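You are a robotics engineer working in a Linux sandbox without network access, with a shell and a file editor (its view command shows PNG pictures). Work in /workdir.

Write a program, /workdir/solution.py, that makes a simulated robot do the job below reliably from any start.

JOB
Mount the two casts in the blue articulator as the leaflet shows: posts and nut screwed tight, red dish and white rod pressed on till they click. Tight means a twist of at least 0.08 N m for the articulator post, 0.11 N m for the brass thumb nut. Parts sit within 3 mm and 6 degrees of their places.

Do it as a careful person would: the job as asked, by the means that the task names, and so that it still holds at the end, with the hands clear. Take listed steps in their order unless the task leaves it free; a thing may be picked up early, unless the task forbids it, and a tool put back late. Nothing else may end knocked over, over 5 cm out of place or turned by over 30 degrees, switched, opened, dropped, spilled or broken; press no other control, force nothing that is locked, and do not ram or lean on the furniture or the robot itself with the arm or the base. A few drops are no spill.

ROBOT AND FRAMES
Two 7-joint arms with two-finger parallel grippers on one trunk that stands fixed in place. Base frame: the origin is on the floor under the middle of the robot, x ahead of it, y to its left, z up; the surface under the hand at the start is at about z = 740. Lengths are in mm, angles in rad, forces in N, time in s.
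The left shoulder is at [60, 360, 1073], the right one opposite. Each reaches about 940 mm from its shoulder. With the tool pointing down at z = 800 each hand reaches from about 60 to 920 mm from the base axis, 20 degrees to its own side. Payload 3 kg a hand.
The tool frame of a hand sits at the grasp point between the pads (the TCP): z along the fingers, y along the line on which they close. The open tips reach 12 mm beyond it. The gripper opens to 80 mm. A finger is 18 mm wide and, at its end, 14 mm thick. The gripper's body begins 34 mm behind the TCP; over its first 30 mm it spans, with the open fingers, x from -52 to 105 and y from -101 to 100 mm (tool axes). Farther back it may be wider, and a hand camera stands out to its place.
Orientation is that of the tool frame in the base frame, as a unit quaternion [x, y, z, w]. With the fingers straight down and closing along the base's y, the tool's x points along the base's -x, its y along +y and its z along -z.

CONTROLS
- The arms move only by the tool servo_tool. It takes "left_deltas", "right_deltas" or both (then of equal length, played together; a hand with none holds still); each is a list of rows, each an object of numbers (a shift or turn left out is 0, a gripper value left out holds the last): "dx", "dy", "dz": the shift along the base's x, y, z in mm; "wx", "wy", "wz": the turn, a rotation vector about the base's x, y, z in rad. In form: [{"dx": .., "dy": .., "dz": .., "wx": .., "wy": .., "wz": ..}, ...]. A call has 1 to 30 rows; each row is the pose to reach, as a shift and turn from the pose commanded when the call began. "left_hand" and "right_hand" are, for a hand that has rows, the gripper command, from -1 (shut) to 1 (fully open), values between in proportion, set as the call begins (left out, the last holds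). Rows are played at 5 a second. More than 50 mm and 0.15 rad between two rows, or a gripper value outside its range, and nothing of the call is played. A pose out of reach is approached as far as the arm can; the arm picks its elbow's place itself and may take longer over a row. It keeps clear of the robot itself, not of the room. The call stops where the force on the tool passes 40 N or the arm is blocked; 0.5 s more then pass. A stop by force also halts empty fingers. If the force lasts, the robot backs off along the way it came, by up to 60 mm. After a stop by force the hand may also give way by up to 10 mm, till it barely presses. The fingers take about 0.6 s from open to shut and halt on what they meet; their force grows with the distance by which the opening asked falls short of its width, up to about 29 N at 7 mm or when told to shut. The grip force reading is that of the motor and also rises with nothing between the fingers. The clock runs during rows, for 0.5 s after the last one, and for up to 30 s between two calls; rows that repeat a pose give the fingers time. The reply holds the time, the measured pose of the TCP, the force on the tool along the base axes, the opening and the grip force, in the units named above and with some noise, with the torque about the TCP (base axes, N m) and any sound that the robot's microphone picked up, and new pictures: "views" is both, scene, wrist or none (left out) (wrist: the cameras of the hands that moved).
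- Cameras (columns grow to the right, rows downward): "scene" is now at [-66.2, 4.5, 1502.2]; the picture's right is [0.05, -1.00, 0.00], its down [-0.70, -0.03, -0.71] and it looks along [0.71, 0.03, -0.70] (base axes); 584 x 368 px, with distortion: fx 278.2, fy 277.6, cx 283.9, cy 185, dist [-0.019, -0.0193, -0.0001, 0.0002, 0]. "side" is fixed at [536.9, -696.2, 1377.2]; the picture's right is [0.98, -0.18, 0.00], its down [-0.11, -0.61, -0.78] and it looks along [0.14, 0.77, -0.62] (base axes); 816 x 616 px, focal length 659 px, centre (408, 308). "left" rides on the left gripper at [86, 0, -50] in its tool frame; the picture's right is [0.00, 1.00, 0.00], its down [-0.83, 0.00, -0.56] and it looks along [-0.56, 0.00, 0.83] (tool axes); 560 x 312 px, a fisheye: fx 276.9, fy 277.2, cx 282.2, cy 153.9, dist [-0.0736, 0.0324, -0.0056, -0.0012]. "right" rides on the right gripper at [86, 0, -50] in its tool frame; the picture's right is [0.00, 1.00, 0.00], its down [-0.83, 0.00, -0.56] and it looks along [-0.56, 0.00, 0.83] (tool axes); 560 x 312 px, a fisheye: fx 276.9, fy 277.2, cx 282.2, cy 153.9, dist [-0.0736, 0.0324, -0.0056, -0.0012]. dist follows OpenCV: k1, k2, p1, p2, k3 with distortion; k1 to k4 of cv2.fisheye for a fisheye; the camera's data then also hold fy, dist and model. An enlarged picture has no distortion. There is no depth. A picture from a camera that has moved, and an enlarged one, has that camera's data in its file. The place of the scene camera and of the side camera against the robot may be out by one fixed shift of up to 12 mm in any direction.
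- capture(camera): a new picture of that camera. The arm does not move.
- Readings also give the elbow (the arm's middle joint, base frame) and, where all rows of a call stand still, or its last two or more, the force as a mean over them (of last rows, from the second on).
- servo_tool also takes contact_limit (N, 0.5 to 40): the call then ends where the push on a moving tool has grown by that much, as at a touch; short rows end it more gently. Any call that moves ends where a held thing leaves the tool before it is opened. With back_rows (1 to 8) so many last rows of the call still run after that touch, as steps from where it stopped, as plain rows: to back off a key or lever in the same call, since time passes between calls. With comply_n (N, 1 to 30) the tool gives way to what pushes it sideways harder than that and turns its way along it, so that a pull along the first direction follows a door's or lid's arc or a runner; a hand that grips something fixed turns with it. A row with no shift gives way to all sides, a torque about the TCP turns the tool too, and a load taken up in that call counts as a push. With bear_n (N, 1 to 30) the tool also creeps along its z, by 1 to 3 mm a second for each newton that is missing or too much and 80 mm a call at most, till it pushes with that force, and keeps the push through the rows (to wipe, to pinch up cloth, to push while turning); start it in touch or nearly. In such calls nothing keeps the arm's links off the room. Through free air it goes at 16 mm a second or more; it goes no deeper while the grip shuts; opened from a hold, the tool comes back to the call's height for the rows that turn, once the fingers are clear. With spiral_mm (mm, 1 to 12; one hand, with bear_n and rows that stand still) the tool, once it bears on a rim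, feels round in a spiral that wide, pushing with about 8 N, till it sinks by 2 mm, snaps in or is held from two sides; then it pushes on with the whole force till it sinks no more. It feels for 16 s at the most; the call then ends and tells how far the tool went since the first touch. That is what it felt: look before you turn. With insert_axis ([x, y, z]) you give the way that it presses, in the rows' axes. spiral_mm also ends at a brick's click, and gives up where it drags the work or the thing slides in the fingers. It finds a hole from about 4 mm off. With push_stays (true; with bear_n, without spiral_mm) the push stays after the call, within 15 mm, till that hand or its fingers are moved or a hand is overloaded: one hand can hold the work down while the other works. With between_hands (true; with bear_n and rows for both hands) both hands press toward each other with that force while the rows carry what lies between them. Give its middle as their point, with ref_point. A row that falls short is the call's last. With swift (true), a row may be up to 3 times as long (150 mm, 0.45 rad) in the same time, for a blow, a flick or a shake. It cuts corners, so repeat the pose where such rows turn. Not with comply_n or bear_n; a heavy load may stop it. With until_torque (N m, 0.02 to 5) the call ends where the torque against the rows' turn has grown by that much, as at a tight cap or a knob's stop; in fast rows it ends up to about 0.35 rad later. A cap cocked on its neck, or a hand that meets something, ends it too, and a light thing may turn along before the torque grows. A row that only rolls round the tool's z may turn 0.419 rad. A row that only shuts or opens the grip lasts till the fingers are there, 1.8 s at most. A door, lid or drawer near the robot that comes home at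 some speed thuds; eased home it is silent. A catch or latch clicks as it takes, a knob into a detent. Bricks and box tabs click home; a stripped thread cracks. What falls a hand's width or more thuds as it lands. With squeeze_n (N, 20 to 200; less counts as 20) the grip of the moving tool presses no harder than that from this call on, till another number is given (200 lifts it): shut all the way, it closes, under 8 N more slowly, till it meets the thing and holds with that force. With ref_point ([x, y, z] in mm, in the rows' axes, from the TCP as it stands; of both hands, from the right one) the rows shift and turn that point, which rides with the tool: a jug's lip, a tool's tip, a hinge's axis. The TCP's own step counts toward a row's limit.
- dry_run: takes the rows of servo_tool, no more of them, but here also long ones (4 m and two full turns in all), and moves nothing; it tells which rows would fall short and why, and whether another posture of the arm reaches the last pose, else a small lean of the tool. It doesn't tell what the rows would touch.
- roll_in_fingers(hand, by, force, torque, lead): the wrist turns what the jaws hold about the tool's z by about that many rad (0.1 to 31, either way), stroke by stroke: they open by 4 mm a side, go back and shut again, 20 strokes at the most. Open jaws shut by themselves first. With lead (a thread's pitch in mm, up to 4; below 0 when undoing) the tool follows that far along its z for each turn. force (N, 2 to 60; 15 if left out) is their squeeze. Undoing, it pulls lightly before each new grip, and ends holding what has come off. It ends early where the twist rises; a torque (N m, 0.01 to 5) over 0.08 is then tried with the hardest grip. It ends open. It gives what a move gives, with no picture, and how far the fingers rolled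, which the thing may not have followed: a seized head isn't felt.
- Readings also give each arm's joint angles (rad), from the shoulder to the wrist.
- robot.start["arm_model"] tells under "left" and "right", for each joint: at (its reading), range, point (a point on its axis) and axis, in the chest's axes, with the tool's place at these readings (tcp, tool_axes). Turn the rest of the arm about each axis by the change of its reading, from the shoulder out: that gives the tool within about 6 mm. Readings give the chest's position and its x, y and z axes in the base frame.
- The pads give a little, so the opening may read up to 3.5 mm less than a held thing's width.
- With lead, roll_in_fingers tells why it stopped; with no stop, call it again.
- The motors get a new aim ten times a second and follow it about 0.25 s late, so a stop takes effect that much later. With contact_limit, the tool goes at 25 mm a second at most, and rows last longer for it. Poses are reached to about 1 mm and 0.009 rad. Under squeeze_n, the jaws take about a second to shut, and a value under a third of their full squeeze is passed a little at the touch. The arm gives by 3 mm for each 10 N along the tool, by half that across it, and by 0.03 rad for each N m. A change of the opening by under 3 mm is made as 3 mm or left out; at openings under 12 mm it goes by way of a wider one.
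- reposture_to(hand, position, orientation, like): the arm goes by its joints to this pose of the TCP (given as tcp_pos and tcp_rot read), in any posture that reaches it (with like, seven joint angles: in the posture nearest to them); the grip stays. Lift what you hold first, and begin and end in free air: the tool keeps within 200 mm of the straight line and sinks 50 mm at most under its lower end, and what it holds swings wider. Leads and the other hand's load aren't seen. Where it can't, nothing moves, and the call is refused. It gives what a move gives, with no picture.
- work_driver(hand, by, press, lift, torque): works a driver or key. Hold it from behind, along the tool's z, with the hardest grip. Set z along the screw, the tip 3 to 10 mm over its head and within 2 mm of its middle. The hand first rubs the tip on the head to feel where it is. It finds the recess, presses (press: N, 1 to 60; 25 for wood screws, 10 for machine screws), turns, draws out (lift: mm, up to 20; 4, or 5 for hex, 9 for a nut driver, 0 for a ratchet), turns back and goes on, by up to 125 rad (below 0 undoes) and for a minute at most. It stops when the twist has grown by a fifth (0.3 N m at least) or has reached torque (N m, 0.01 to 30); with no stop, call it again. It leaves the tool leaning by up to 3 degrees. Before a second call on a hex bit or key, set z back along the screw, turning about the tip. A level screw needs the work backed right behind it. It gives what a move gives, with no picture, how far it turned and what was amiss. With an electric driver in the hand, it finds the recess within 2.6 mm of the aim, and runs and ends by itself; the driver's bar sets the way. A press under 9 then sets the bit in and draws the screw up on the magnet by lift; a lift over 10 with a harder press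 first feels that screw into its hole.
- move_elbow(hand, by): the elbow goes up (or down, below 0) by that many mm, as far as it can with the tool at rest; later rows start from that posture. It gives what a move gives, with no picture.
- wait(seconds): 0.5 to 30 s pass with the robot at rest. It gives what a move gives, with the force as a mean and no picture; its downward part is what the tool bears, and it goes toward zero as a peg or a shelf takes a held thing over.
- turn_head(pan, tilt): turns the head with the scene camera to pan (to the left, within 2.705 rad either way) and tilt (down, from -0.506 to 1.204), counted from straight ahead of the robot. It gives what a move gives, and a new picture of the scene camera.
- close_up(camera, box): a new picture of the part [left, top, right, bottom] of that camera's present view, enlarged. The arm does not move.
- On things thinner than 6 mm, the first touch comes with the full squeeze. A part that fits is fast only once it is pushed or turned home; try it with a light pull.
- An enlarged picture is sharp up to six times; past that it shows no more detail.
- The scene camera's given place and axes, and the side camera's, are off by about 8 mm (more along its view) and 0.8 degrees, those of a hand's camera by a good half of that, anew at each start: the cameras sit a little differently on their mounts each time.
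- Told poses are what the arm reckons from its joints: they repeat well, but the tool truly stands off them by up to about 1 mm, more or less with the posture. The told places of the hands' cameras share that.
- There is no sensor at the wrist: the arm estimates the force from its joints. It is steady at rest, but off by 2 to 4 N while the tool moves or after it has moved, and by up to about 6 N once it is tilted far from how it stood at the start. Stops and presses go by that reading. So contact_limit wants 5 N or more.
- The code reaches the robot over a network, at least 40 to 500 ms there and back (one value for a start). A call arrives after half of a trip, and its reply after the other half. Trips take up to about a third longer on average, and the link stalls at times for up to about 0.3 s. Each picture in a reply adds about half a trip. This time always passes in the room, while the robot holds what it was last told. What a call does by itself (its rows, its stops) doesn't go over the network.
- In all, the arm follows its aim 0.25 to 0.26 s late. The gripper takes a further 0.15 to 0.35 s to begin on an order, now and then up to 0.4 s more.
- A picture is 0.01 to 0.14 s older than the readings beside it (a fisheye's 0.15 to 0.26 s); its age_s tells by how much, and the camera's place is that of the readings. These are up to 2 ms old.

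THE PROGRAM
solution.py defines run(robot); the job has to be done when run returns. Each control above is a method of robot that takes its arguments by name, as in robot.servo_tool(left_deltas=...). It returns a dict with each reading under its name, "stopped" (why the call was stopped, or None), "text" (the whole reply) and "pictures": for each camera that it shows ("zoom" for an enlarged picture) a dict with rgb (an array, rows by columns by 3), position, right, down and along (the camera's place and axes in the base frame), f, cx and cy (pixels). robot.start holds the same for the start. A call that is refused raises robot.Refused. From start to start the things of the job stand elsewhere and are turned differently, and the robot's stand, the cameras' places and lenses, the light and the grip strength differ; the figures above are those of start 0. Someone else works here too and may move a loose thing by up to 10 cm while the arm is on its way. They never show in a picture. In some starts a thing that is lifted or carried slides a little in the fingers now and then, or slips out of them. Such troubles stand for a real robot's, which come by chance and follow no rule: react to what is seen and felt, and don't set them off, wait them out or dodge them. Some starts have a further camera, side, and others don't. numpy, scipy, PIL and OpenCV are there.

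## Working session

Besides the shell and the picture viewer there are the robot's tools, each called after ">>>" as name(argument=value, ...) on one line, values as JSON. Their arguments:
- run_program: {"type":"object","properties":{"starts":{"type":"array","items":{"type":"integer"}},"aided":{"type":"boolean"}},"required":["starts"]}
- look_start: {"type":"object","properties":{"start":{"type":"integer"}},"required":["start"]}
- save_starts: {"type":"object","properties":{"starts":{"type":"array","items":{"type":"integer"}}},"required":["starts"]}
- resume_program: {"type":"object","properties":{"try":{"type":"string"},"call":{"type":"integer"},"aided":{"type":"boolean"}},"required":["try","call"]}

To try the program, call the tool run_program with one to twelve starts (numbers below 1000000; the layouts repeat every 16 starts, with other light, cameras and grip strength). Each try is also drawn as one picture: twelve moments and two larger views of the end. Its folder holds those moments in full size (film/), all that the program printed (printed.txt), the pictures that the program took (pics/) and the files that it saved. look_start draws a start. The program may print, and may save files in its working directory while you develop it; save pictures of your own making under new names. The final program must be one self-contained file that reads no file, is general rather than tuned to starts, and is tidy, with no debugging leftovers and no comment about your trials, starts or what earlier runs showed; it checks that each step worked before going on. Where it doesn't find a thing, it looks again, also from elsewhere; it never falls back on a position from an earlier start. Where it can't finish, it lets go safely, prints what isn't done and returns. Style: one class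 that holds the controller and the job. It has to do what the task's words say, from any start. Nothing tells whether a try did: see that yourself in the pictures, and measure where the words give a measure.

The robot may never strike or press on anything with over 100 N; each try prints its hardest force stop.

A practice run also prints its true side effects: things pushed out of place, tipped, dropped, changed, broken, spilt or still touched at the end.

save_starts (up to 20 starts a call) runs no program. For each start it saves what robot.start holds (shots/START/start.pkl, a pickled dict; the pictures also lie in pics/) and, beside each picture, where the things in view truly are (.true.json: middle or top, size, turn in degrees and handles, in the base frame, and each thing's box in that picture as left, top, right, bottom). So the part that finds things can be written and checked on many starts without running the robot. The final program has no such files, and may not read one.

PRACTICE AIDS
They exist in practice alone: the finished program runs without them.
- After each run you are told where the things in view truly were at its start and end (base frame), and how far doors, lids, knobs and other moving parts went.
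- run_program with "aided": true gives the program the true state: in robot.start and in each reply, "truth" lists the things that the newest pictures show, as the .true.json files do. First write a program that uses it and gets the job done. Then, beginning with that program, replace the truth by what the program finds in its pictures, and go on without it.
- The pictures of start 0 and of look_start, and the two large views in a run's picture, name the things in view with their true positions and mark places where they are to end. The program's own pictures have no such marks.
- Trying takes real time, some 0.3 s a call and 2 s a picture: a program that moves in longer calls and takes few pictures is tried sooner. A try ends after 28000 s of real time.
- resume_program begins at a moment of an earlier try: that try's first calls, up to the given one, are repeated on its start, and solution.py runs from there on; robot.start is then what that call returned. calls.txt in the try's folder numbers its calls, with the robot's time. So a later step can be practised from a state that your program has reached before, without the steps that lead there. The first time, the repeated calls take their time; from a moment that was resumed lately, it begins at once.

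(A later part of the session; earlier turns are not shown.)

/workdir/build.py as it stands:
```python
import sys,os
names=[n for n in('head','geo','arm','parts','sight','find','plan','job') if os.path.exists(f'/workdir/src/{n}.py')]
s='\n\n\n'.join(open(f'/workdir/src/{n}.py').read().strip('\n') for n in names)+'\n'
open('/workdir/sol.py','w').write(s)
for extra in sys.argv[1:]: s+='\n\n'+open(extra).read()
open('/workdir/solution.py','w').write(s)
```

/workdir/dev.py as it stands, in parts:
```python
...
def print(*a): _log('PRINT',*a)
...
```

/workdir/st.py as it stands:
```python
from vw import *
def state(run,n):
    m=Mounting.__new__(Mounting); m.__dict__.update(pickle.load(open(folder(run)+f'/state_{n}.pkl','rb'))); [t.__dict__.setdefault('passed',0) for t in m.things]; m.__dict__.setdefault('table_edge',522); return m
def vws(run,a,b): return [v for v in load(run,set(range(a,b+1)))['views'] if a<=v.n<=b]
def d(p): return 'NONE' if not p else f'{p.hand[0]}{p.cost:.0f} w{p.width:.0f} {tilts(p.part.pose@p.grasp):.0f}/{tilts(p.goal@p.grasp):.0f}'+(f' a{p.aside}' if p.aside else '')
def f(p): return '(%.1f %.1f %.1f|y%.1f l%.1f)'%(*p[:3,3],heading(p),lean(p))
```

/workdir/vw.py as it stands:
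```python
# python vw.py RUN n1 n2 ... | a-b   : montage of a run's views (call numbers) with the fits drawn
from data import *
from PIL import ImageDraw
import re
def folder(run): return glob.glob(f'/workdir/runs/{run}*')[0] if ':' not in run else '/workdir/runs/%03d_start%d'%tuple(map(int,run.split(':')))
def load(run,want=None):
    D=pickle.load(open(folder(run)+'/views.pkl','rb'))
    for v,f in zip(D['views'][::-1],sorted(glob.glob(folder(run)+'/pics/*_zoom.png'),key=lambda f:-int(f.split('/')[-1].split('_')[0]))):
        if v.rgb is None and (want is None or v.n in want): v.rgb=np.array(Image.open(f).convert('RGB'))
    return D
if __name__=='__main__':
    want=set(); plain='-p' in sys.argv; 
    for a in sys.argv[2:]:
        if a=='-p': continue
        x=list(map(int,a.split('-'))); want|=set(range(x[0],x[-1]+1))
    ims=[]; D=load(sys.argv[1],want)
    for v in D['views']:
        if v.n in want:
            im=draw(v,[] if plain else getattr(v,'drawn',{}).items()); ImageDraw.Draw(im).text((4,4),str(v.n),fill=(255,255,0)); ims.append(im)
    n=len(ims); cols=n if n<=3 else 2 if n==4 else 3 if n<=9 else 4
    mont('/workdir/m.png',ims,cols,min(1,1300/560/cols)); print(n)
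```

```bash
cd /workdir && cat resume.txt drops.txt 2>/dev/null; df -h /workdir | tail -1; du -sh runs; python build.py dev.py; tail -30 dev.py
```

```text
017_start8 182
0
/dev/vda        252G  5.2G   76G   7% /
3.7G	runs
        h0=s.load.held if name=='weigh_up' else None
        r=f(s,*a,**k)
        if name=='weigh_up': d=s.load.held@inv(h0); _log('     held',d[:3,3].round(1),(rotvec(d)/DEG).round(1)); _V[-1].drawn[s.load.kind]=s.load_pose()
        if name=='shoot': r.n=s.robot.n; r.drawn={}; _V.append(Record(**{**r.__dict__,'rgb':None,'cache':{},'carried':[]}))
        if name=='take': _log('     width',s.load.width)
        if name=='creep': _log('     creep short %.1f'%r,_tl(s.tool(a[0])))
        if name=='insert': _log('     insert',r,(s.tool(a[1])[:3,3]-a[2][:3,3]).round(1))
        if name=='check': _log('     CHECK',a[0].name,_f(inv(s.seat(a[0]))@s.mounted[a[0].name].pose),'nominal',_f(inv(seats(s.frame.pose)[a[0].name])@s.mounted[a[0].name].pose))
        if name=='search': _log('     FOUND',_f(a[0].pose),'mid',carry(a[0].pose,MODELS[a[0].kind].middle).round(),_truth(s,a[0].kind))
        if name=='take_stock': _log(*[f'{t.kind}{"LOST"*bool(t.lost)}{_f(t.pose)}' for t in s.things])
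        return r
    setattr(Mounting,name,g)
for _n in 'inspect shove carry_off hand_over make_way catch_up weigh_up carry_out survey take_stock search take set_down relay draw_frame_near insert place check screw press shoot creep untangle'.split(): _wrap(_n)
def _save(m):
    d={k:v for k,v in m.__dict__.items() if k not in('robot','assembly_views','state','survey','draw_frame_near')}
    _p.dump(d,open('state_%d.pkl'%m.robot.n,'wb'))
def run(robot):
    import os; t=_t.time(); R=_Robot(robot)
    if robot.start['time']>5:
        f,n=open('/workdir/resume.txt').read().split(); m=Mounting.__new__(Mounting); m.__dict__.update(_p.load(open(f'/workdir/runs/{f}/state_{n}.pkl','rb')))
        [t.__dict__.setdefault('passed',0) for t in m.things]; m.robot=R; m.state=dict(robot.start); m.assembly_views=defaultdict(list); m.__dict__.setdefault('table_edge',522); m.survey=lambda:None; m.note(R.wait(seconds=0.5))
        _b.print(f,n,file=_L)
    else: m=Mounting(R)
    _M[0]=m
    if robot.start.get('truth') is not None: _drop.p=float(open('/workdir/drops.txt').read()); _drop.rng=np.random.default_rng(int(abs(sum(robot.start['left_tcp_pos']))*10)+int(os.getcwd().split('/')[-1][:3]))
    try: m.run()
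    except Exception: _log(_tb.format_exc()); _b.print('CRASH',_tb.format_exc()[-300:])
    _log('real %.0f s, cpu %.0f s'%(_t.time()-t,_t.process_time()))
    _p.dump(dict(views=_V,things=m.things),open('views.pkl','wb'))
    _b.print([l for l in open('log.txt') if 'PRINT' in l][-1][:60])
```

>>> run_program(starts=[57,62,64,65,66,67,68,69])

```text
start 57: the program ran to its end; ended at 1196 s after 402 calls; force stops 0; side effects: none; picture: runs/024_start57/film.png
truly, at the start (base frame, mm): blue articulator frame middle [750.0, 30.0, 755.0], turned -90.0 degrees; black mounting plate middle [609.0, 171.0, 754.0], turned -16.0 degrees; yellow lower cast middle [652.0, 260.0, 769.0], turned -90.0 degrees; purple bite record middle [649.0, 353.0, 753.0], turned -90.0 degrees; green upper cast middle [761.0, 339.0, 769.0], turned -22.0 degrees; orange mounting plate middle [750.0, 257.0, 765.0], turned -90.0 degrees; blue articulator bow middle [700.0, -260.0, 765.0], turned -90.0 degrees; guide pin middle [728.0, -153.0, 819.0], turned -90.0 degrees; articulator post middle [700.0, -105.0, 800.0], turned -90.0 degrees; articulator post middle [762.0, -105.0, 800.0], turned -90.0 degrees; red guide dish middle [750.0, 173.0, 754.0], turned -90.0 degrees; brass thumb nut middle [619.0, -81.0, 755.0], turned 58.0 degrees; white rest rod middle [642.0, -150.0, 755.0], turned -80.0 degrees; address label middle [659.0, -430.0, 815.0], turned -90.0 degrees; wooden parts board middle [700.0, -205.0, 765.0], turned -90.0 degrees; label feeder middle [691.0, -430.0, 777.0], turned -90.0 degrees
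truly, at the end (base frame, mm): blue articulator frame middle [650.0, 31.0, 755.0], turned -90.0 degrees; black mounting plate middle [657.0, 31.0, 764.0], turned -90.0 degrees; yellow lower cast middle [654.0, 31.0, 787.0], turned -91.0 degrees; purple bite record middle [645.0, 31.0, 810.0], turned -91.0 degrees; green upper cast middle [653.0, 31.0, 833.0], turned -92.0 degrees; orange mounting plate middle [656.0, 31.0, 867.0], turned -92.0 degrees; blue articulator bow middle [651.0, 31.0, 868.0], turned -90.0 degrees; guide pin middle [583.0, 31.0, 839.0], turned -89.0 degrees; articulator post middle [720.0, 86.0, 810.0], turned -90.0 degrees; articulator post middle [721.0, -24.0, 811.0], turned -58.0 degrees; red guide dish middle [582.0, 31.0, 764.0], turned -90.0 degrees; brass thumb nut middle [656.0, 31.0, 880.0], turned 25.0 degrees; white rest rod middle [705.0, 30.0, 895.0], turned 54.0 degrees; address label middle [659.0, -430.0, 815.0], turned -90.0 degrees; folded teal t-shirt middle [694.0, 532.0, 792.0], turned -90.0 degrees; folded teal t-shirt middle [695.0, 533.0, 771.0], turned -89.0 degrees
  1196 PRINT The casts are mounted.

start 62: the program ran to its end; ended at 1381 s after 418 calls; force stops 0; side effects: none; picture: runs/024_start62/film.png
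truly, at the start (base frame, mm): blue articulator frame middle [742.0, 27.0, 755.0], turned -91.0 degrees; black mounting plate middle [652.0, 173.0, 754.0], turned -90.0 degrees; yellow lower cast middle [652.0, 260.0, 769.0], turned -90.0 degrees; purple bite record middle [649.0, 353.0, 753.0], turned -90.0 degrees; green upper cast middle [719.0, 356.0, 769.0], turned 79.0 degrees; orange mounting plate middle [750.0, 257.0, 765.0], turned -90.0 degrees; blue articulator bow middle [700.0, -260.0, 765.0], turned -90.0 degrees; guide pin middle [728.0, -153.0, 819.0], turned -90.0 degrees; articulator post middle [700.0, -105.0, 800.0], turned -90.0 degrees; articulator post middle [762.0, -105.0, 800.0], turned -90.0 degrees; red guide dish middle [801.0, 338.0, 753.0], turned -72.0 degrees; brass thumb nut middle [613.0, -84.0, 755.0], turned -90.0 degrees; white rest rod middle [669.0, -147.0, 755.0], turned -4.0 degrees; address label middle [659.0, -430.0, 815.0], turned -90.0 degrees; grey cast board middle [700.0, 265.0, 744.0], turned -90.0 degrees; wooden parts board middle [700.0, -205.0, 765.0], turned -90.0 degrees
truly, at the end (base frame, mm): blue articulator frame middle [634.0, 30.0, 755.0], turned -91.0 degrees; black mounting plate middle [640.0, 30.0, 764.0], turned -91.0 degrees; yellow lower cast middle [637.0, 31.0, 787.0], turned -91.0 degrees; purple bite record middle [629.0, 30.0, 810.0], turned -91.0 degrees; green upper cast middle [637.0, 30.0, 833.0], turned -93.0 degrees; orange mounting plate middle [640.0, 29.0, 867.0], turned -93.0 degrees; blue articulator bow middle [635.0, 29.0, 868.0], turned -91.0 degrees; guide pin middle [566.0, 31.0, 839.0], turned -92.0 degrees; articulator post middle [705.0, 84.0, 810.0], turned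 -61.0 degrees; articulator post middle [703.0, -26.0, 811.0], turned -60.0 degrees; red guide dish middle [566.0, 31.0, 764.0], turned -72.0 degrees; brass thumb nut middle [640.0, 29.0, 880.0], turned 175.0 degrees; white rest rod middle [688.0, 28.0, 895.0], turned 137.0 degrees; address label middle [659.0, -430.0, 815.0], turned -90.0 degrees; folded teal t-shirt middle [694.0, 532.0, 792.0], turned -90.0 degrees; folded teal t-shirt middle [695.0, 533.0, 771.0], turned -89.0 degrees
  1380 PRINT The casts are mounted.

start 64: the program ran to its end; ended at 1168 s after 396 calls; force stops 0; side effects: none; picture: runs/024_start64/film.png
truly, at the start (base frame, mm): blue articulator frame middle [750.0, 30.0, 755.0], turned -90.0 degrees; black mounting plate middle [671.0, 166.0, 754.0], turned -87.0 degrees; yellow lower cast middle [668.0, 253.0, 769.0], turned -87.0 degrees; purple bite record middle [638.0, 355.0, 753.0], turned 88.0 degrees; green upper cast middle [763.0, 350.0, 769.0], turned -87.0 degrees; orange mounting plate middle [765.0, 254.0, 765.0], turned -87.0 degrees; blue articulator bow middle [691.0, -272.0, 765.0], turned 81.0 degrees; guide pin middle [749.0, -152.0, 819.0], turned -89.0 degrees; articulator post middle [721.0, -103.0, 800.0], turned -89.0 degrees; articulator post middle [783.0, -102.0, 800.0], turned -89.0 degrees; red guide dish middle [769.0, 170.0, 754.0], turned -87.0 degrees; brass thumb nut middle [661.0, -104.0, 755.0], turned -89.0 degrees; white rest rod middle [666.0, -141.0, 755.0], turned -60.0 degrees; address label middle [659.0, -430.0, 815.0], turned -90.0 degrees; label feeder middle [691.0, -430.0, 777.0], turned -90.0 degrees; wooden parts board middle [722.0, -203.0, 765.0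], turned -89.0 degrees
truly, at the end (base frame, mm): blue articulator frame middle [647.0, 28.0, 755.0], turned -88.0 degrees; black mounting plate middle [653.0, 28.0, 764.0], turned -88.0 degrees; yellow lower cast middle [650.0, 28.0, 787.0], turned -88.0 degrees; purple bite record middle [641.0, 29.0, 810.0], turned -89.0 degrees; green upper cast middle [650.0, 29.0, 833.0], turned -90.0 degrees; orange mounting plate middle [652.0, 29.0, 867.0], turned -89.0 degrees; blue articulator bow middle [647.0, 28.0, 868.0], turned -87.0 degrees; guide pin middle [579.0, 25.0, 839.0], turned -89.0 degrees; articulator post middle [715.0, 85.0, 811.0], turned -22.0 degrees; articulator post middle [719.0, -25.0, 811.0], turned -83.0 degrees; red guide dish middle [579.0, 26.0, 764.0], turned -88.0 degrees; brass thumb nut middle [652.0, 29.0, 880.0], turned -107.0 degrees; white rest rod middle [700.0, 31.0, 895.0], turned 83.0 degrees; address label middle [659.0, -430.0, 815.0], turned -90.0 degrees; folded teal t-shirt middle [694.0, 532.0, 792.0], turned -90.0 degrees; folded teal t-shirt middle [695.0, 533.0, 771.0], turned -89.0 degrees
  1168 PRINT The casts are mounted.

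start 65: the program ran to its end; ended at 1208 s after 411 calls; force stops 0; side effects: none; picture: runs/024_start65/film.png
truly, at the start (base frame, mm): blue articulator frame middle [800.0, 130.0, 755.0], turned -90.0 degrees; black mounting plate middle [702.0, 273.0, 754.0], turned -90.0 degrees; yellow lower cast middle [702.0, 360.0, 769.0], turned -90.0 degrees; purple bite record middle [682.0, 448.0, 753.0], turned 154.0 degrees; green upper cast middle [802.0, 453.0, 769.0], turned -90.0 degrees; orange mounting plate middle [800.0, 357.0, 765.0], turned -90.0 degrees; blue articulator bow middle [750.0, -160.0, 765.0], turned -90.0 degrees; guide pin middle [778.0, -53.0, 819.0], turned -90.0 degrees; articulator post middle [750.0, -5.0, 800.0], turned -90.0 degrees; articulator post middle [812.0, -5.0, 800.0], turned -90.0 degrees; red guide dish middle [800.0, 273.0, 754.0], turned -90.0 degrees; brass thumb nut middle [705.0, 21.0, 755.0], turned 47.0 degrees; white rest rod middle [679.0, -48.0, 755.0], turned -126.0 degrees; address label middle [709.0, -330.0, 815.0], turned -90.0 degrees; grey cast board middle [750.0, 365.0, 744.0], turned -90.0 degrees; label feeder middle [741.0, -330.0, 777.0], turned -90.0 degrees
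truly, at the end (base frame, mm): blue articulator frame middle [681.0, 131.0, 755.0], turned -90.0 degrees; black mounting plate middle [687.0, 131.0, 764.0], turned -90.0 degrees; yellow lower cast middle [684.0, 131.0, 787.0], turned -91.0 degrees; purple bite record middle [676.0, 131.0, 810.0], turned -92.0 degrees; green upper cast middle [684.0, 131.0, 833.0], turned -93.0 degrees; orange mounting plate middle [686.0, 130.0, 867.0], turned -92.0 degrees; blue articulator bow middle [681.0, 130.0, 868.0], turned -90.0 degrees; guide pin middle [612.0, 131.0, 839.0], turned -87.0 degrees; articulator post middle [751.0, 185.0, 810.0], turned -90.0 degrees; articulator post middle [751.0, 75.0, 811.0], turned -88.0 degrees; red guide dish middle [613.0, 131.0, 764.0], turned -91.0 degrees; brass thumb nut middle [686.0, 130.0, 880.0], turned -38.0 degrees; white rest rod middle [734.0, 130.0, 895.0], turned -128.0 degrees; folded teal t-shirt middle [744.0, 632.0, 792.0], turned -90.0 degrees; address label middle [709.0, -330.0, 815.0], turned -90.0 degrees; folded teal t-shirt middle [745.0, 633.0, 771.0], turned -89.0 degrees
  1208 PRINT The casts are mounted.

start 66: the program ran to its end; ended at 1323 s after 444 calls; force stops 0; side effects: none; picture: runs/024_start66/film.png
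truly, at the start (base frame, mm): blue articulator frame middle [750.0, -20.0, 755.0], turned -90.0 degrees; black mounting plate middle [652.0, 123.0, 754.0], turned -90.0 degrees; yellow lower cast middle [609.0, 201.0, 769.0], turned -103.0 degrees; purple bite record middle [622.0, 304.0, 753.0], turned 125.0 degrees; green upper cast middle [809.0, 282.0, 767.0], turned -158.0 degrees; orange mounting plate middle [750.0, 207.0, 765.0], turned -90.0 degrees; blue articulator bow middle [700.0, -310.0, 765.0], turned -90.0 degrees; guide pin middle [728.0, -203.0, 819.0], turned -90.0 degrees; articulator post middle [700.0, -155.0, 800.0], turned -90.0 degrees; articulator post middle [762.0, -155.0, 800.0], turned -90.0 degrees; red guide dish middle [750.0, 123.0, 754.0], turned -90.0 degrees; brass thumb nut middle [647.0, -119.0, 752.0], turned 21.0 degrees; white rest rod middle [645.0, -220.0, 770.0], turned -90.0 degrees; address label middle [659.0, -480.0, 815.0], turned -90.0 degrees; wooden parts board middle [700.0, -255.0, 765.0], turned -90.0 degrees; label feeder middle [691.0, -480.0, 777.0], turned -90.0 degrees
truly, at the end (base frame, mm): blue articulator frame middle [671.0, -21.0, 755.0], turned -90.0 degrees; black mounting plate middle [677.0, -21.0, 764.0], turned -90.0 degrees; yellow lower cast middle [674.0, -20.0, 787.0], turned -90.0 degrees; purple bite record middle [666.0, -21.0, 810.0], turned -91.0 degrees; green upper cast middle [674.0, -21.0, 833.0], turned -92.0 degrees; orange mounting plate middle [675.0, -21.0, 867.0], turned -92.0 degrees; blue articulator bow middle [670.0, -21.0, 868.0], turned -90.0 degrees; guide pin middle [601.0, -22.0, 839.0], turned -86.0 degrees; articulator post middle [741.0, 34.0, 811.0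], turned -59.0 degrees; articulator post middle [741.0, -76.0, 811.0], turned -116.0 degrees; red guide dish middle [603.0, -21.0, 764.0], turned -91.0 degrees; brass thumb nut middle [675.0, -21.0, 880.0], turned 0.0 degrees; white rest rod middle [724.0, -21.0, 895.0], turned -90.0 degrees; address label middle [659.0, -480.0, 815.0], turned -90.0 degrees; folded teal t-shirt middle [694.0, 482.0, 792.0], turned -90.0 degrees; label feeder middle [691.0, -480.0, 777.0], turned -90.0 degrees
  1323 PRINT The casts are mounted.

start 67: the program ran to its end; ended at 1302 s after 420 calls; force stops 0; side effects: none; picture: runs/024_start67/film.png
truly, at the start (base frame, mm): blue articulator frame middle [791.0, 69.0, 755.0], turned -94.0 degrees; black mounting plate middle [701.0, 216.0, 754.0], turned -89.0 degrees; yellow lower cast middle [700.0, 303.0, 769.0], turned -89.0 degrees; purple bite record middle [695.0, 396.0, 753.0], turned -89.0 degrees; green upper cast middle [798.0, 398.0, 769.0], turned -89.0 degrees; orange mounting plate middle [798.0, 302.0, 765.0], turned -89.0 degrees; blue articulator bow middle [750.0, -210.0, 765.0], turned -90.0 degrees; guide pin middle [778.0, -103.0, 819.0], turned -90.0 degrees; articulator post middle [750.0, -55.0, 800.0], turned -90.0 degrees; articulator post middle [812.0, -55.0, 800.0], turned -90.0 degrees; red guide dish middle [799.0, 218.0, 754.0], turned -89.0 degrees; brass thumb nut middle [690.0, -55.0, 755.0], turned -90.0 degrees; white rest rod middle [705.0, -106.0, 755.0], turned 12.0 degrees; address label middle [709.0, -380.0, 815.0], turned -90.0 degrees; wooden parts board middle [750.0, -155.0, 765.0], turned -90.0 degrees; grey cast board middle [747.0, 309.0, 744.0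], turned -89.0 degrees
truly, at the end (base frame, mm): blue articulator frame middle [682.0, 78.0, 755.0], turned -93.0 degrees; black mounting plate middle [688.0, 78.0, 764.0], turned -93.0 degrees; yellow lower cast middle [686.0, 79.0, 787.0], turned -94.0 degrees; purple bite record middle [677.0, 80.0, 810.0], turned -94.0 degrees; green upper cast middle [685.0, 79.0, 833.0], turned -95.0 degrees; orange mounting plate middle [688.0, 78.0, 867.0], turned -94.0 degrees; blue articulator bow middle [683.0, 78.0, 868.0], turned -92.0 degrees; guide pin middle [615.0, 81.0, 839.0], turned -95.0 degrees; articulator post middle [755.0, 130.0, 811.0], turned -91.0 degrees; articulator post middle [749.0, 20.0, 810.0], turned -93.0 degrees; red guide dish middle [614.0, 81.0, 764.0], turned -92.0 degrees; brass thumb nut middle [688.0, 78.0, 880.0], turned -126.0 degrees; white rest rod middle [737.0, 76.0, 895.0], turned 71.0 degrees; address label middle [709.0, -380.0, 815.0], turned -90.0 degrees; folded teal t-shirt middle [744.0, 582.0, 792.0], turned -90.0 degrees; folded teal t-shirt middle [745.0, 583.0, 771.0], turned -89.0 degrees
  1302 PRINT The casts are mounted.

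start 68: the program ran to its end; ended at 1120 s after 373 calls; force stops 0; side effects: none; picture: runs/024_start68/film.png
truly, at the start (base frame, mm): blue articulator frame middle [737.0, -74.0, 755.0], turned -88.0 degrees; black mounting plate middle [652.0, 73.0, 754.0], turned -90.0 degrees; yellow lower cast middle [652.0, 160.0, 769.0], turned -90.0 degrees; purple bite record middle [642.0, 262.0, 753.0], turned -2.0 degrees; green upper cast middle [748.0, 243.0, 769.0], turned 89.0 degrees; orange mounting plate middle [750.0, 157.0, 765.0], turned -90.0 degrees; blue articulator bow middle [715.0, -377.0, 765.0], turned -92.0 degrees; guide pin middle [730.0, -254.0, 819.0], turned -90.0 degrees; articulator post middle [702.0, -204.0, 800.0], turned -90.0 degrees; articulator post middle [764.0, -204.0, 800.0], turned -90.0 degrees; red guide dish middle [813.0, 270.0, 746.0], turned 66.0 degrees; brass thumb nut middle [612.0, -229.0, 755.0], turned 156.0 degrees; white rest rod middle [664.0, -246.0, 755.0], turned -55.0 degrees; address label middle [659.0, -530.0, 815.0], turned -90.0 degrees; grey cast board middle [700.0, 165.0, 744.0], turned -90.0 degrees; wooden parts board middle [702.0, -304.0, 765.0], turned -90.0 degrees
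truly, at the end (base frame, mm): blue articulator frame middle [649.0, -77.0, 755.0], turned -88.0 degrees; black mounting plate middle [655.0, -77.0, 764.0], turned -88.0 degrees; yellow lower cast middle [652.0, -77.0, 787.0], turned -88.0 degrees; purple bite record middle [644.0, -77.0, 810.0], turned -89.0 degrees; green upper cast middle [652.0, -77.0, 833.0], turned -90.0 degrees; orange mounting plate middle [655.0, -77.0, 867.0], turned -89.0 degrees; blue articulator bow middle [650.0, -77.0, 868.0], turned -87.0 degrees; guide pin middle [581.0, -80.0, 839.0], turned -90.0 degrees; articulator post middle [721.0, -130.0, 811.0], turned -86.0 degrees; articulator post middle [717.0, -20.0, 811.0], turned -81.0 degrees; red guide dish middle [581.0, -80.0, 764.0], turned 69.0 degrees; brass thumb nut middle [655.0, -77.0, 880.0], turned 131.0 degrees; white rest rod middle [703.0, -74.0, 895.0], turned 115.0 degrees; address label middle [659.0, -530.0, 815.0], turned -90.0 degrees; label feeder middle [691.0, -530.0, 777.0], turned -90.0 degrees; folded teal t-shirt middle [693.0, 436.0, 792.0], turned -90.0 degrees
  1120 PRINT The casts are mounted.

start 69: the program ran to its end; ended at 1318 s after 453 calls; force stops 0; side effects: none; picture: runs/024_start69/film.png
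truly, at the start (base frame, mm): blue articulator frame middle [750.0, -20.0, 755.0], turned -90.0 degrees; black mounting plate middle [652.0, 123.0, 754.0], turned -90.0 degrees; yellow lower cast middle [652.0, 210.0, 769.0], turned -90.0 degrees; purple bite record middle [649.0, 303.0, 753.0], turned -90.0 degrees; green upper cast middle [792.0, 267.0, 767.0], turned 180.0 degrees; orange mounting plate middle [750.0, 207.0, 765.0], turned -90.0 degrees; blue articulator bow middle [701.0, -310.0, 765.0], turned -90.0 degrees; guide pin middle [728.0, -203.0, 819.0], turned -90.0 degrees; articulator post middle [700.0, -155.0, 800.0], turned -90.0 degrees; articulator post middle [762.0, -155.0, 800.0], turned -90.0 degrees; red guide dish middle [750.0, 123.0, 754.0], turned -90.0 degrees; brass thumb nut middle [595.0, -185.0, 749.0], turned -73.0 degrees; white rest rod middle [682.0, -207.0, 755.0], turned 154.0 degrees; address label middle [659.0, -480.0, 815.0], turned -90.0 degrees; wooden parts board middle [700.0, -255.0, 765.0], turned -90.0 degrees; label feeder middle [691.0, -480.0, 777.0], turned -90.0 degrees
truly, at the end (base frame, mm): blue articulator frame middle [672.0, -20.0, 755.0], turned -90.0 degrees; black mounting plate middle [677.0, -20.0, 764.0], turned -90.0 degrees; yellow lower cast middle [675.0, -20.0, 787.0], turned -90.0 degrees; purple bite record middle [667.0, -20.0, 810.0], turned -91.0 degrees; green upper cast middle [675.0, -20.0, 833.0], turned -92.0 degrees; orange mounting plate middle [677.0, -21.0, 867.0], turned -92.0 degrees; blue articulator bow middle [672.0, -21.0, 868.0], turned -90.0 degrees; guide pin middle [603.0, -21.0, 839.0], turned -92.0 degrees; articulator post middle [741.0, 35.0, 811.0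], turned -58.0 degrees; articulator post middle [742.0, -75.0, 811.0], turned -118.0 degrees; red guide dish middle [604.0, -21.0, 764.0], turned -90.0 degrees; brass thumb nut middle [677.0, -21.0, 880.0], turned -89.0 degrees; white rest rod middle [725.0, -21.0, 895.0], turned 59.0 degrees; address label middle [659.0, -480.0, 815.0], turned -90.0 degrees; folded teal t-shirt middle [694.0, 482.0, 792.0], turned -90.0 degrees; label feeder middle [691.0, -480.0, 777.0], turned -90.0 degrees
  1318 PRINT The casts are mounted.
```

```bash
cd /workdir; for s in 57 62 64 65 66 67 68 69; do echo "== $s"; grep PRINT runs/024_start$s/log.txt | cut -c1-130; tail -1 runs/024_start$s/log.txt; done
```

```text
== 57
   652 PRINT upper cast: the upper cast isn't where it was
  1196 PRINT The casts are mounted.
  1196 real 1488 s, cpu 78 s
== 62
   828 PRINT orange plate: the orange plate slipped out of the fingers
  1380 PRINT The casts are mounted.
  1380 real 1698 s, cpu 84 s
== 64
   496 PRINT black plate: the black plate slipped out of the fingers
  1168 PRINT The casts are mounted.
  1168 real 1459 s, cpu 67 s
== 65
   708 PRINT bow: the bow slipped out of the fingers
  1208 PRINT The casts are mounted.
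  1208 real 1541 s, cpu 75 s
== 66
   548 PRINT red dish: the fingers didn't get hold of the dish
   573 PRINT red dish: the dish has been moved
   841 PRINT bow: the bow slipped out of the fingers
  1323 PRINT The casts are mounted.
  1323 real 1620 s, cpu 91 s
== 67
   604 PRINT bite record: the bite record isn't where it was
  1168 PRINT white rod: a part had to be moved first
  1302 PRINT The casts are mounted.
  1302 real 1683 s, cpu 183 s
== 68
  1120 PRINT The casts are mounted.
  1120 real 1411 s, cpu 69 s
== 69
  1104 PRINT white rod: a part had to be moved first
  1157 PRINT white rod: couldn't line the white rod up with its place
  1318 PRINT The casts are mounted.
  1318 real 1797 s, cpu 175 s
```

```bash
cd /workdir && cat lg.sh; ./lg.sh 24 69 1040 1230 | cut -c1-170 | head -70
```

```text
# lg.sh RUN START [from-pattern] : compact log
f=runs/$(printf %03d $((10#$1)))_start$2/log.txt
sed -n "/${3:-.}/,/${4:-ZZZZ}/p" $f | grep -v 'fit follow_frame' | sed -E 's/the force on the tool changed by as much as was asked.*/touch/; s/stopped in row/row/; s/ \((left|right) hand\)//; s/stopped: the twist at the wrist rose to the torque asked for/TIGHT/; s/; the commanded pose.*//; s/ +/ /g; s/.contact_limit.: /cl/' | cut -c1-210
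```

```bash
cd /workdir && ./lg.sh 24 66 520 600 | cut -c1-170 | head -40; ls runs/024_start62/state_* | tr '\n' ' '
```

```text
runs/024_start62/state_107.pkl runs/024_start62/state_144.pkl runs/024_start62/state_169.pkl runs/024_start62/state_193.pkl runs/024_start62/state_214.pkl runs/024_start62/state_234.pkl runs/024_start62/state_257.pkl runs/024_start62/state_269.pkl runs/024_start62/state_300.pkl runs/024_start62/state_325.pkl runs/024_start62/state_362.pkl runs/024_start62/state_395.pkl runs/024_start62/state_47.pkl 
```

```bash
cd /workdir && ./lg.sh 24 69 'carry_out white rod' 'carry_out guide pin' | cut -c1-150 | grep -v 'shoot\|close_up' | head -80
```

```text
(no output)
```

```bash
cd /workdir && ./lg.sh 24 66 'carry_out red dish' 'has been moved' | cut -c1-150 | grep -v 'shoot\|close_up' | head -30
```

```text
(no output)
```

```bash
cd /workdir && awk '$1>=1060 && $1<=1215' runs/024_start69/log.txt | grep -v 'fit follow_frame' | sed -E 's/ +/ /g' | cut -c1-170 | head -70
```

```text
 1075 fit measure rod 2 0.56/0.48 (672.7 -226.0 755.3|y-116.4 l90.4) d [ 0.3 -0.1 0.6]
 1075 fit measure rod 1 0.58/0.50 (672.7 -226.0 755.3|y62.5 l90.4) d [-0. 0. 0.1]
 1075 #344 take rod right cost8.9 (676.7 -218.0 764.3|y64 t21.6) -> (680.9 187.1 764.0|y45 t22.0) open30 aside0
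 1081 creep short -0.5 (677.8 -217.7 764.0|y64 t21.4)
 1083 width 13.0
 1085 #349 set_down 
 1096 held [-0.1 0. 0.2] [-0.1 -0.1 -0.2]
 1101 creep short 2.6 (681.2 187.5 764.4|y45 t21.8)
 1104 PRINT white rod: a part had to be moved first
 1104 #356 place white rod
 1119 fit likeliest bow 2 0.62/0.53 (677.7 -19.3 851.0|y0.2 l0.4) d [0.2 0. 0. ]
 1119 fit likeliest bow 2 0.62/0.53 (677.7 -19.3 851.0|y0.2 l0.4) d [-1.1 0.2 0.1]
 1119 CHECK bow (-1.1 0.2 0.1|y-0.5 l0.4) nominal (-0.2 0.3 0.1|y-0.4 l0.4)
 1129 fit measure rod 2 0.63/0.54 (675.0 180.5 755.8|y39.2 l89.2) d [-0.8 -0.5 0. ]
 1129 fit measure rod 1 0.69/0.59 (674.9 180.5 755.6|y40.4 l89.1) d [ 0.2 0.1 -0. ]
 1129 #366 take rod left cost9.8 (695.5 201.0 765.2|y45 t21.2) -> (725.7 -10.1 902.0|y-90 t68.0) open30 aside0
 1134 creep short 0.6 (695.8 200.7 765.8|y45 t20.9)
 1136 width 12.8
 1153 creep short 0.3 (725.2 -10.9 922.5|y-90 t67.9)
 1153 held [4.7 0.4 1.1] [ 0.1 -6.9 0.3]
 1153 fit refit bow 3 0.61/0.52 (677.8 -19.4 850.8|y0.2 l0.4) d [ 0. -0.1 -0.1]
 1155 creep short 0.2 (725.8 -11.5 926.7|y-90 t60.9)
 1155 held [-6.1 -0. 0.8] [ 0.2 9.2 -0.6]
 1155 fit refit bow 3 0.61/0.52 (677.7 -19.4 850.9|y0.2 l0.4) d [-0. 0.1 0.1]
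 1157 creep short 0.7 (724.6 -9.3 922.1|y-90 t70.1)
 1157 held [12.7 -2. 3.5] [ 0.9 1.5 -4.1]
 1157 fit refit bow 3 0.61/0.52 (677.8 -19.4 850.9|y0.1 l0.4) d [ 0. -0.1 -0. ]
 1157 PRINT white rod: couldn't line the white rod up with its place
 1160 #380 set_down 
 1167 held [-9.3 0.6 12.1] [-0.3 42. 3.6]
 1170 #384 servo {'contact_limit': 5.5} [691. 183.4 781.6] F [-0. 0. 2.] w 12.8 | stopped in row 12 (left hand): the force on the tool changed by as much as was asked; th
 1172 creep short 4.5 (691.0 183.4 781.6|y-86 t41.7)
 1176 #386 place white rod
 1183 fit likeliest bow 2 0.64/0.55 (677.9 -20.1 850.7|y0.2 l0.6) d [-0.1 0.1 -0. ]
 1183 fit likeliest bow 2 0.64/0.55 (677.9 -20.1 850.7|y0.2 l0.6) d [-1.1 0.2 0. ]
 1183 CHECK bow (-1.1 0.2 0.0|y-0.3 l0.6) nominal (-0.2 0.4 0.0|y-0.2 l0.6)
 1191 fit measure rod 2 0.27/0.17 (686.4 202.5 755.9|y103.7 l89.4) d [-1.7 2.5 2.2]
 1191 fit measure rod 1 0.66/0.55 (690.6 188.9 755.7|y-68.4 l89.2) d [ 0.3 -0.1 -0.1]
 1194 fit measure rod 3 0.56/0.46 (690.7 189.1 755.9|y108.2 l89.6) d [-0.1 -0.1 -0.2]
 1194 fit measure rod 1 0.66/0.57 (690.7 189.2 755.3|y-79.6 l89.4) d [ 0.6 0.1 -0.2]
 1194 #397 take rod left cost9.6 (699.6 161.4 765.1|y-72 t21.6) -> (725.9 -10.9 901.7|y-90 t68.0) open30 aside0
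 1200 creep short -0.2 (699.7 161.4 764.8|y-72 t21.7)
 1201 width 12.8
 1213 creep short 0.3 (725.9 -11.7 922.1|y-90 t67.8)
 1213 held [4.6 0.3 1.3] [ 0. -7.5 -0.2]
 1213 fit refit bow 3 0.64/0.54 (677.9 -20.1 850.7|y0.1 l0.6) d [-0. -0. 0.]
 1215 creep short -0.7 (725.1 -11.3 927.2|y-90 t60.6)
 1215 held [-0. 0.1 -0. ] [ 0.1 -0.1 -0.2]
 1215 fit refit bow 3 0.64/0.54 (677.9 -20.1 850.7|y0.1 l0.6) d [ 0. -0. 0.]
 1215 #406 insert white rod left 
```

```bash
cd /workdir && awk '$1>=525 && $1<=585' runs/024_start66/log.txt | grep -v 'fit follow_frame' | sed -E 's/ +/ /g' | cut -c1-170 | head -30
```

```text
 536 fit measure dish 2 0.54/0.48 (749.7 123.2 747.9|y-1.7 l0.3) d [-0.8 0.7 -0.1]
 536 fit measure dish 1 0.59/0.53 (749.6 123.0 747.6|y-10.2 l0.1) d [-0.1 -0.2 -0.3]
 536 #167 take dish left cost2.7 (749.7 123.2 764.0|y-75 t0.0) -> (602.3 -20.8 774.3|y-75 t0.0) open48 aside0
 542 creep short 0.6 (750.3 122.8 764.6|y-75 t0.2)
 548 PRINT red dish: the fingers didn't get hold of the dish
 548 #173 place red dish
 561 #180 search dish
 573 FOUND (673.6 106.7 748.0|y0.0 l0.0) mid [674. 107. 754.] []
 573 PRINT red dish: the dish has been moved
 573 #186 place red dish
```

```bash
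cd /workdir && python - <<'E'
from st import *
D=load('24:69',set())
print([v.n for v in D['views'] if 365<v.n<415])
E
python vw.py 24:69 374 377 379 382 403 405; awk '$1>=1215 && $1<=1260' runs/024_start69/log.txt | grep -v 'fit follow_frame' | sed -E 's/ +/ /g' | cut -c1-170 | head -12
```

```text
[366, 375, 377, 379, 382, 388, 390, 392, 393, 395, 397, 404, 406]
3
 1215 creep short -0.7 (725.1 -11.3 927.2|y-90 t60.6)
 1215 held [-0. 0.1 -0. ] [ 0.1 -0.1 -0.2]
 1215 fit refit bow 3 0.64/0.54 (677.9 -20.1 850.7|y0.1 l0.6) d [ 0. -0. 0.]
 1215 #406 insert white rod left 
 1218 #409 servo {'contact_limit': 6} [724.9 -12.6 913.1] F [-1. 0. 1.] w 12.8 | stopped in row 7 (left hand): the force on the tool changed by as much as was asked; the 
 1220 creep short 8.7 (724.9 -12.6 913.1|y-90 t59.9)
 1220 #410 servo {'bear_n': 8, 'spiral_mm': 3.5, 'insert_axis': [0, 0, -1]} [726.8 -15.5 905.7] F [-3. 0. 2.] w 12.8 | the left tool went since the first touch: [2.0, -3.
 1227 creep short 1.2 (726.7 -15.4 905.6|y-90 t61.1)
 1227 insert True [ 1.2 -3.1 -0.8]
 1238 fit refit bow 2 0.60/0.53 (680.1 -21.8 851.1|y-0.0 l0.5) d [ 2. -0.7 0.3]
 1238 fit likeliest rod 2 0.59/0.45 (727.6 -21.9 875.2|y88.9 l0.5) d [3.6 2. 3.4]
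 1238 fit likeliest rod 2 0.59/0.43 (727.6 -21.8 875.2|y-1.0 l0.4) d [-0.6 0. 2.5]
```

```bash
cd /workdir && python vw.py 24:69 375 377 379 382 404 406
```

```text
6
```

View /workdir/m.png

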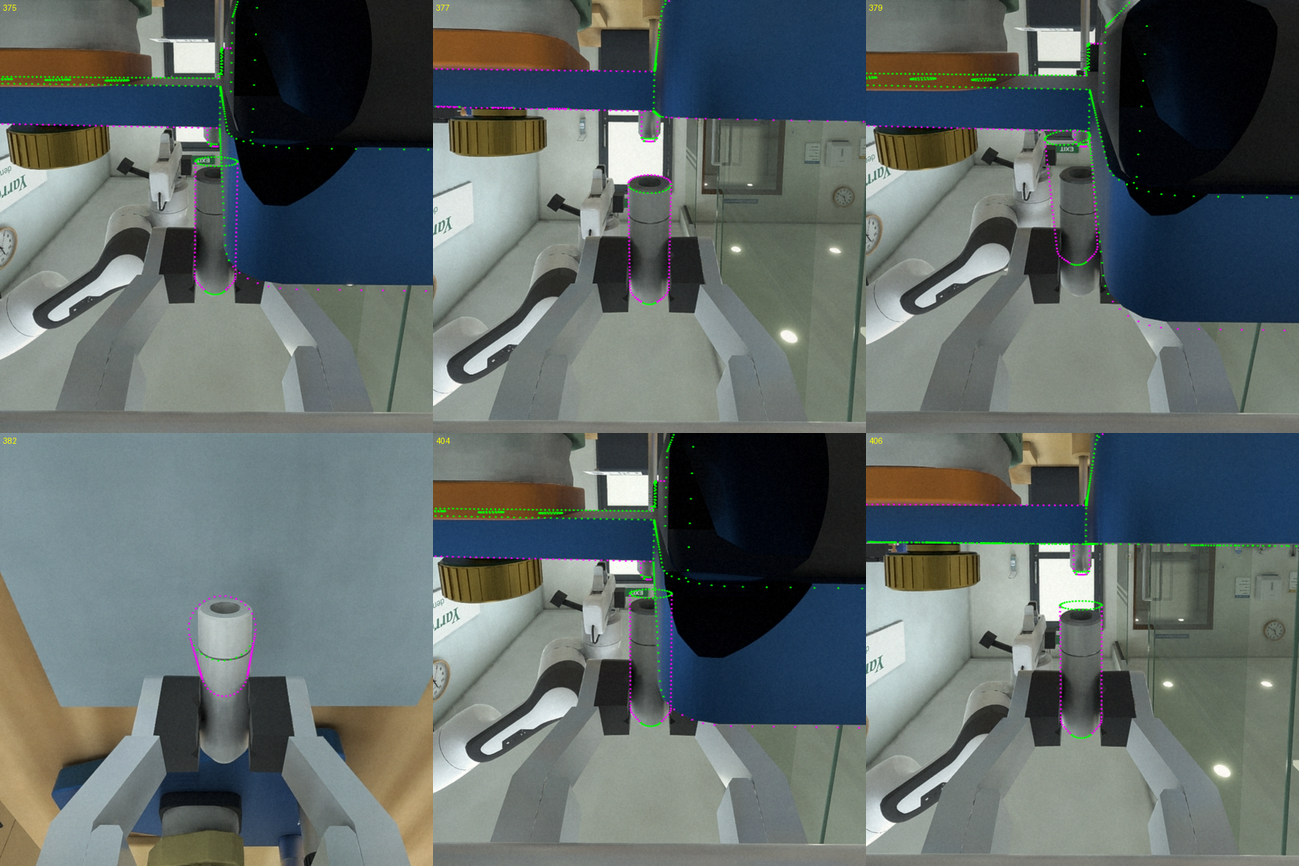

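```bash
cd /workdir; sed -n 36,214p src/sight.py; cat st.py
```

```text
    if view.opening is None:
        return []
    tool = view.told @ inv(CAMERA)
    fingers = [(FINGER, tool @ spin(turn) @ pose((0, view.opening / 2, 0))) for turn in (0, 180)]
    return view.carried + [(PALM, tool)] + fingers


def smoothed(view, stride=1):
    """The picture, blurred to suit samples so many pixels apart."""
    if stride not in view.cache:
        view.cache[stride] = cv2.GaussianBlur(view.rgb, (0, 0), 0.8 * stride)
    return view.cache[stride]


def sample(view, pixels, stride=1):
    flat = pixels.reshape(len(pixels), -1, 2).astype(np.float32)
    rgb = cv2.remap(smoothed(view, stride), flat, None, cv2.INTER_LINEAR, borderMode=cv2.BORDER_REPLICATE)
    return rgb.reshape(pixels.shape[:-1] + (3,)) * view.lens.gain.astype(np.float32)


def in_picture(view, pixels, margin=2):
    return ((pixels > margin) & (pixels < np.array(view.rgb.shape[1::-1]) - 1 - margin)).all(-1)


def likeness(rgb, colour):
    """From 0 to 1: how well pixels match a colour, given by its name or as indices into COLOURS."""
    row = np.array(COLOURS[colour] if isinstance(colour, str) else np.array(list(COLOURS.values()))[colour], np.float32)
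    mean_a, mean_b, spread_a, spread_b, link, dark, bright = np.moveaxis(row, -1, 0)
    logs = np.log(rgb + 12)
    a, b = (logs[..., 0] - logs[..., 1] - mean_a) / spread_a, (logs[..., 2] - logs[..., 1] - mean_b) / spread_b
    value = rgb.max(-1)
    distance = (a * a + b * b - 2 * link * a * b) / (1 - link * link)
    distance = distance + ((value - np.clip(value, dark, bright)) / 12) ** 2
    return 1 / (1 + (distance / 5) ** 3)


# ---------------------------------------------------------------- fitting shapes to edges

def edges_near(view, places, along, reach, outward=None, colour=None):
    """For points on edges: the picture's edges up to `reach` mm to either side, with their strengths."""
    pixels, local = project(view, places)
    keep = in_picture(view, pixels) & (local[:, 2] > 20)
    if keep.sum() < 4:
        return None
    pixels, local, places = pixels[keep], local[keep], places[keep]
    size = local[:, 2] / view.f
    tangent = (project(view, places + 0.1 * along[keep])[0] - pixels) * 10
    normal = unit(tangent)[:, ::-1] * (1, -1)
    if outward is not None:
        normal *= np.where(dot(project(view, places + outward[keep])[0] - pixels, normal) < 0, -1, 1)[:, None]
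    stride = int(min(np.ceil(reach / np.median(size) / 8), 8))
    count = int(np.clip(np.ceil(reach / np.median(size) / stride), 3, 12))
    steps = np.arange(-count - 2, count + 3) * stride
    line = pixels[:, None] + normal[:, None] * steps[:, None]
    beside = unit(tangent)[:, None, None] * stride * np.array([-1, 0, 1])[:, None, None]
    strip = sample(view, line[:, None] + beside, stride)
    profile = strip.mean(1)
    across = np.linalg.norm(profile[:, 2:] - profile[:, :-2], axis=2)
    askew = np.linalg.norm(strip[:, 2, 2:-2] - strip[:, 0, 2:-2], axis=2)
    before, peak, after = across[:, :-2], across[:, 1:-1], across[:, 2:]
    crest = 0.5 * (before - after) / np.minimum(before - 2 * peak + after, -1e-3)
    offset = steps[2:-2] + stride * np.clip(crest, -0.5, 0.5)
    contrast = np.maximum(peak - askew - 2, 0) / (profile[:, 2:-2].max(2) + 30)
    strength = contrast / (contrast + 0.07) * (peak >= before) * (peak > after) * in_picture(view, line[:, 2:-2])
    if colour is not None:
        match = likeness(profile, colour[keep, None])
        inside, outside = np.maximum(match[:, :-4], match[:, 1:-3]), match[:, 4:] * (colour[keep, None] > STEEL)
        strength *= 0.1 + inside * (0.9 - 0.3 * outside)
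    pull = np.c_[normal, -dot(normal, local[:, :2]) / local[:, 2]]
    return Record(keep=keep, offset=offset * size[:, None], strength=strength, size=size, places=places, local=local,
                  pull=pull, length=np.linalg.norm(tangent, axis=1) * size)


def blockers(view, scenery, placed, radius):
    """The (model, pose) pairs that may stand between a camera and a part: the hand itself and the scenery."""
    eye = eye_pose(view)[:3, 3]
    sight = placed - eye
    near = []
    for model, where in list(scenery) + own_hand(view):
        middle = carry(where, model.middle) - eye
        if norm(middle - sight * np.clip(middle @ sight / (sight @ sight), 0, 1)) < model.radius + radius:
            near.append((model, where))
    return near


def model_edges(view, model, where, scenery, reach, every=1):
    """The picture's edges near the visible edges of a model at a pose, or None."""
    others = [(m, inv(p) @ where) for m, p in blockers(view, scenery, carry(where, model.middle), model.radius)]
    index, outline, weight = visible_edges(model, carry(inv(where), eye_pose(view)[:3, 3]), others, every)
    turn = where[:3, :3].T
    found = edges_near(view, carry(where, model.place[index]), model.along[index] @ turn, reach,
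                       model.outward[index] @ turn, np.where(outline, model.colour[index], 0))
    if found:
        found.length *= (model.length[index] * weight)[found.keep] * every
    return found


def body_rows(view, found, pivot):
    """How the edges move across themselves as a body shifts and turns in the axes of a pivot pose."""
    pull = found.pull @ eye_pose(view)[:3, :3].T
    return np.c_[pull @ pivot[:3, :3], np.cross(found.places - pivot[:3, 3], pull) @ pivot[:3, :3]]


def best_step(finds, rows, reach, state, leeway):
    """The step of the unknowns that lays the model's edges on those found, and the share of them that then fit."""
    width = max(f.offset.shape[1] for f in finds)
    offset, strength = np.concatenate([np.pad([f.offset, f.strength], ((0, 0), (0, 0), (0, width - f.offset.shape[1])))
                                       for f in finds], axis=1)
    length, size = np.concatenate([f.length for f in finds]), np.concatenate([f.size for f in finds])
    share = np.concatenate([f.length * 40 / (f.length.sum() + 80) for f in finds])
    rows = np.concatenate(rows)
    finest = np.hypot(0.7 * size, 0.25)[:, None]
    step = np.zeros(rows.shape[1])
    for part in np.geomspace(0.6, 0.2, 6):
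        blur = np.maximum(part * reach, finest)
        vote = strength * np.exp(-0.5 * ((offset - (rows @ step)[:, None]) / blur) ** 2)
        total = vote.sum(1)
        trust = total / (total + 0.15) * np.minimum(total + 0.3, 1)
        weight = share * trust / np.maximum(0.12 * reach, finest[:, 0]) ** 2
        aim = (vote * offset).sum(1) / (total + 1e-9)
        step = np.linalg.solve(rows.T @ (rows * weight[:, None]) + np.diag(leeway ** -2),
                               rows.T @ (weight * aim) - state / leeway ** 2)
    blur = np.maximum(0.2 * reach, 1.3 * finest)
    fitting = (strength * np.exp(-0.5 * ((offset - (rows @ step)[:, None]) / blur) ** 2)).max(1)
    return step, float(fitting @ length / (length.sum() + 10))


def leeway_of(sideways, upward, tilt, turn):
    return np.array([sideways, sideways, upward, tilt * DEG, tilt * DEG, turn * DEG], float)


def fit(model, start, views, scenery, reaches, leeway, pivot=None, every=1):
    """The pose near `start` at which a model fits the views best, and a score from 0 to 1."""
    pivot = pose(carry(start, model.middle)) if pivot is None else pivot
    where, state, score = start, np.zeros(6), 0.0
    for reach in reaches:
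        finds = [(view, model_edges(view, model, where, scenery, reach, every)) for view in views]
        finds = [(view, found) for view, found in finds if found]
        if not finds:
            return start, 0.0
        step, score = best_step([f for _, f in finds], [body_rows(v, f, pivot) for v, f in finds], reach, state, leeway)
        where = pivot @ pose(step[:3], step[3:]) @ inv(pivot) @ where
        pivot = pivot @ pose(step[:3])
        state = state + step
    return where, score


def calibrate(lens, frame, frame_views, finger_views):
    """Finds how a camera sits on its hand from pictures of the frame and of the fingers.
    Returns the frame's pose and a score."""
    model, state, score = MODELS["frame"], np.zeros(12), 0.0
    leeway = np.r_[leeway_of(20, 5, 0.5, 10), leeway_of(6, 6, 1, 1)]
    for reach, finger_reach in ((24, 0), (16, 0), (8, 0), (4, 0), (2, 0), (2, 4), (2, 2), (1.5, 1), (1.5, 1)):
        finds, rows = [], []
        for view in frame_views + (finger_views if finger_reach else []):
            if any(view is other for other in finger_views):
                places, along = finger_lines(view.opening)
                tool = view.told @ inv(CAMERA)
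                found = edges_near(view, carry(tool, places), along @ tool[:3, :3].T, finger_reach)
                body = found and np.zeros((len(found.pull), 6))
            else:
                found = model_edges(view, model, frame, (), reach)
                body = found and body_rows(view, found, pose(frame[:3, 3]))
            if found:
                finds.append(found)
                rows.append(np.c_[body, -found.pull, -np.cross(found.local, found.pull)])
        if not finds:
            break
        step, score = best_step(finds, rows, max(reach, finger_reach), state, leeway)
        frame, lens.mount, state = nudge(frame, step[:6]), lens.mount @ pose(step[6:9], step[9:]), state + step
    return frame, score


def white_balance(view):
    """Gains that make the hand's own white shell grey."""
    shell = carry(view.told @ inv(CAMERA), [(22, y, z) for y in range(-40, 41, 5) for z in (-44, -47, -50)])
    pixels = project(view, shell)[0]
    white = np.median(sample(view, pixels[in_picture(view, pixels), None], 2).reshape(-1, 3) / view.lens.gain, axis=0)
    return white[1] / white
from vw import *
def state(run,n):
    m=Mounting.__new__(Mounting); m.__dict__.update(pickle.load(open(folder(run)+f'/state_{n}.pkl','rb'))); [t.__dict__.setdefault('passed',0) for t in m.things]; m.__dict__.setdefault('table_edge',522); return m
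def vws(run,a,b): return [v for v in load(run,set(range(a,b+1)))['views'] if a<=v.n<=b]
def d(p): return 'NONE' if not p else f'{p.hand[0]}{p.cost:.0f} w{p.width:.0f} {tilts(p.part.pose@p.grasp):.0f}/{tilts(p.goal@p.grasp):.0f}'+(f' a{p.aside}' if p.aside else '')
def f(p): return '(%.1f %.1f %.1f|y%.1f l%.1f)'%(*p[:3,3],heading(p),lean(p))
```

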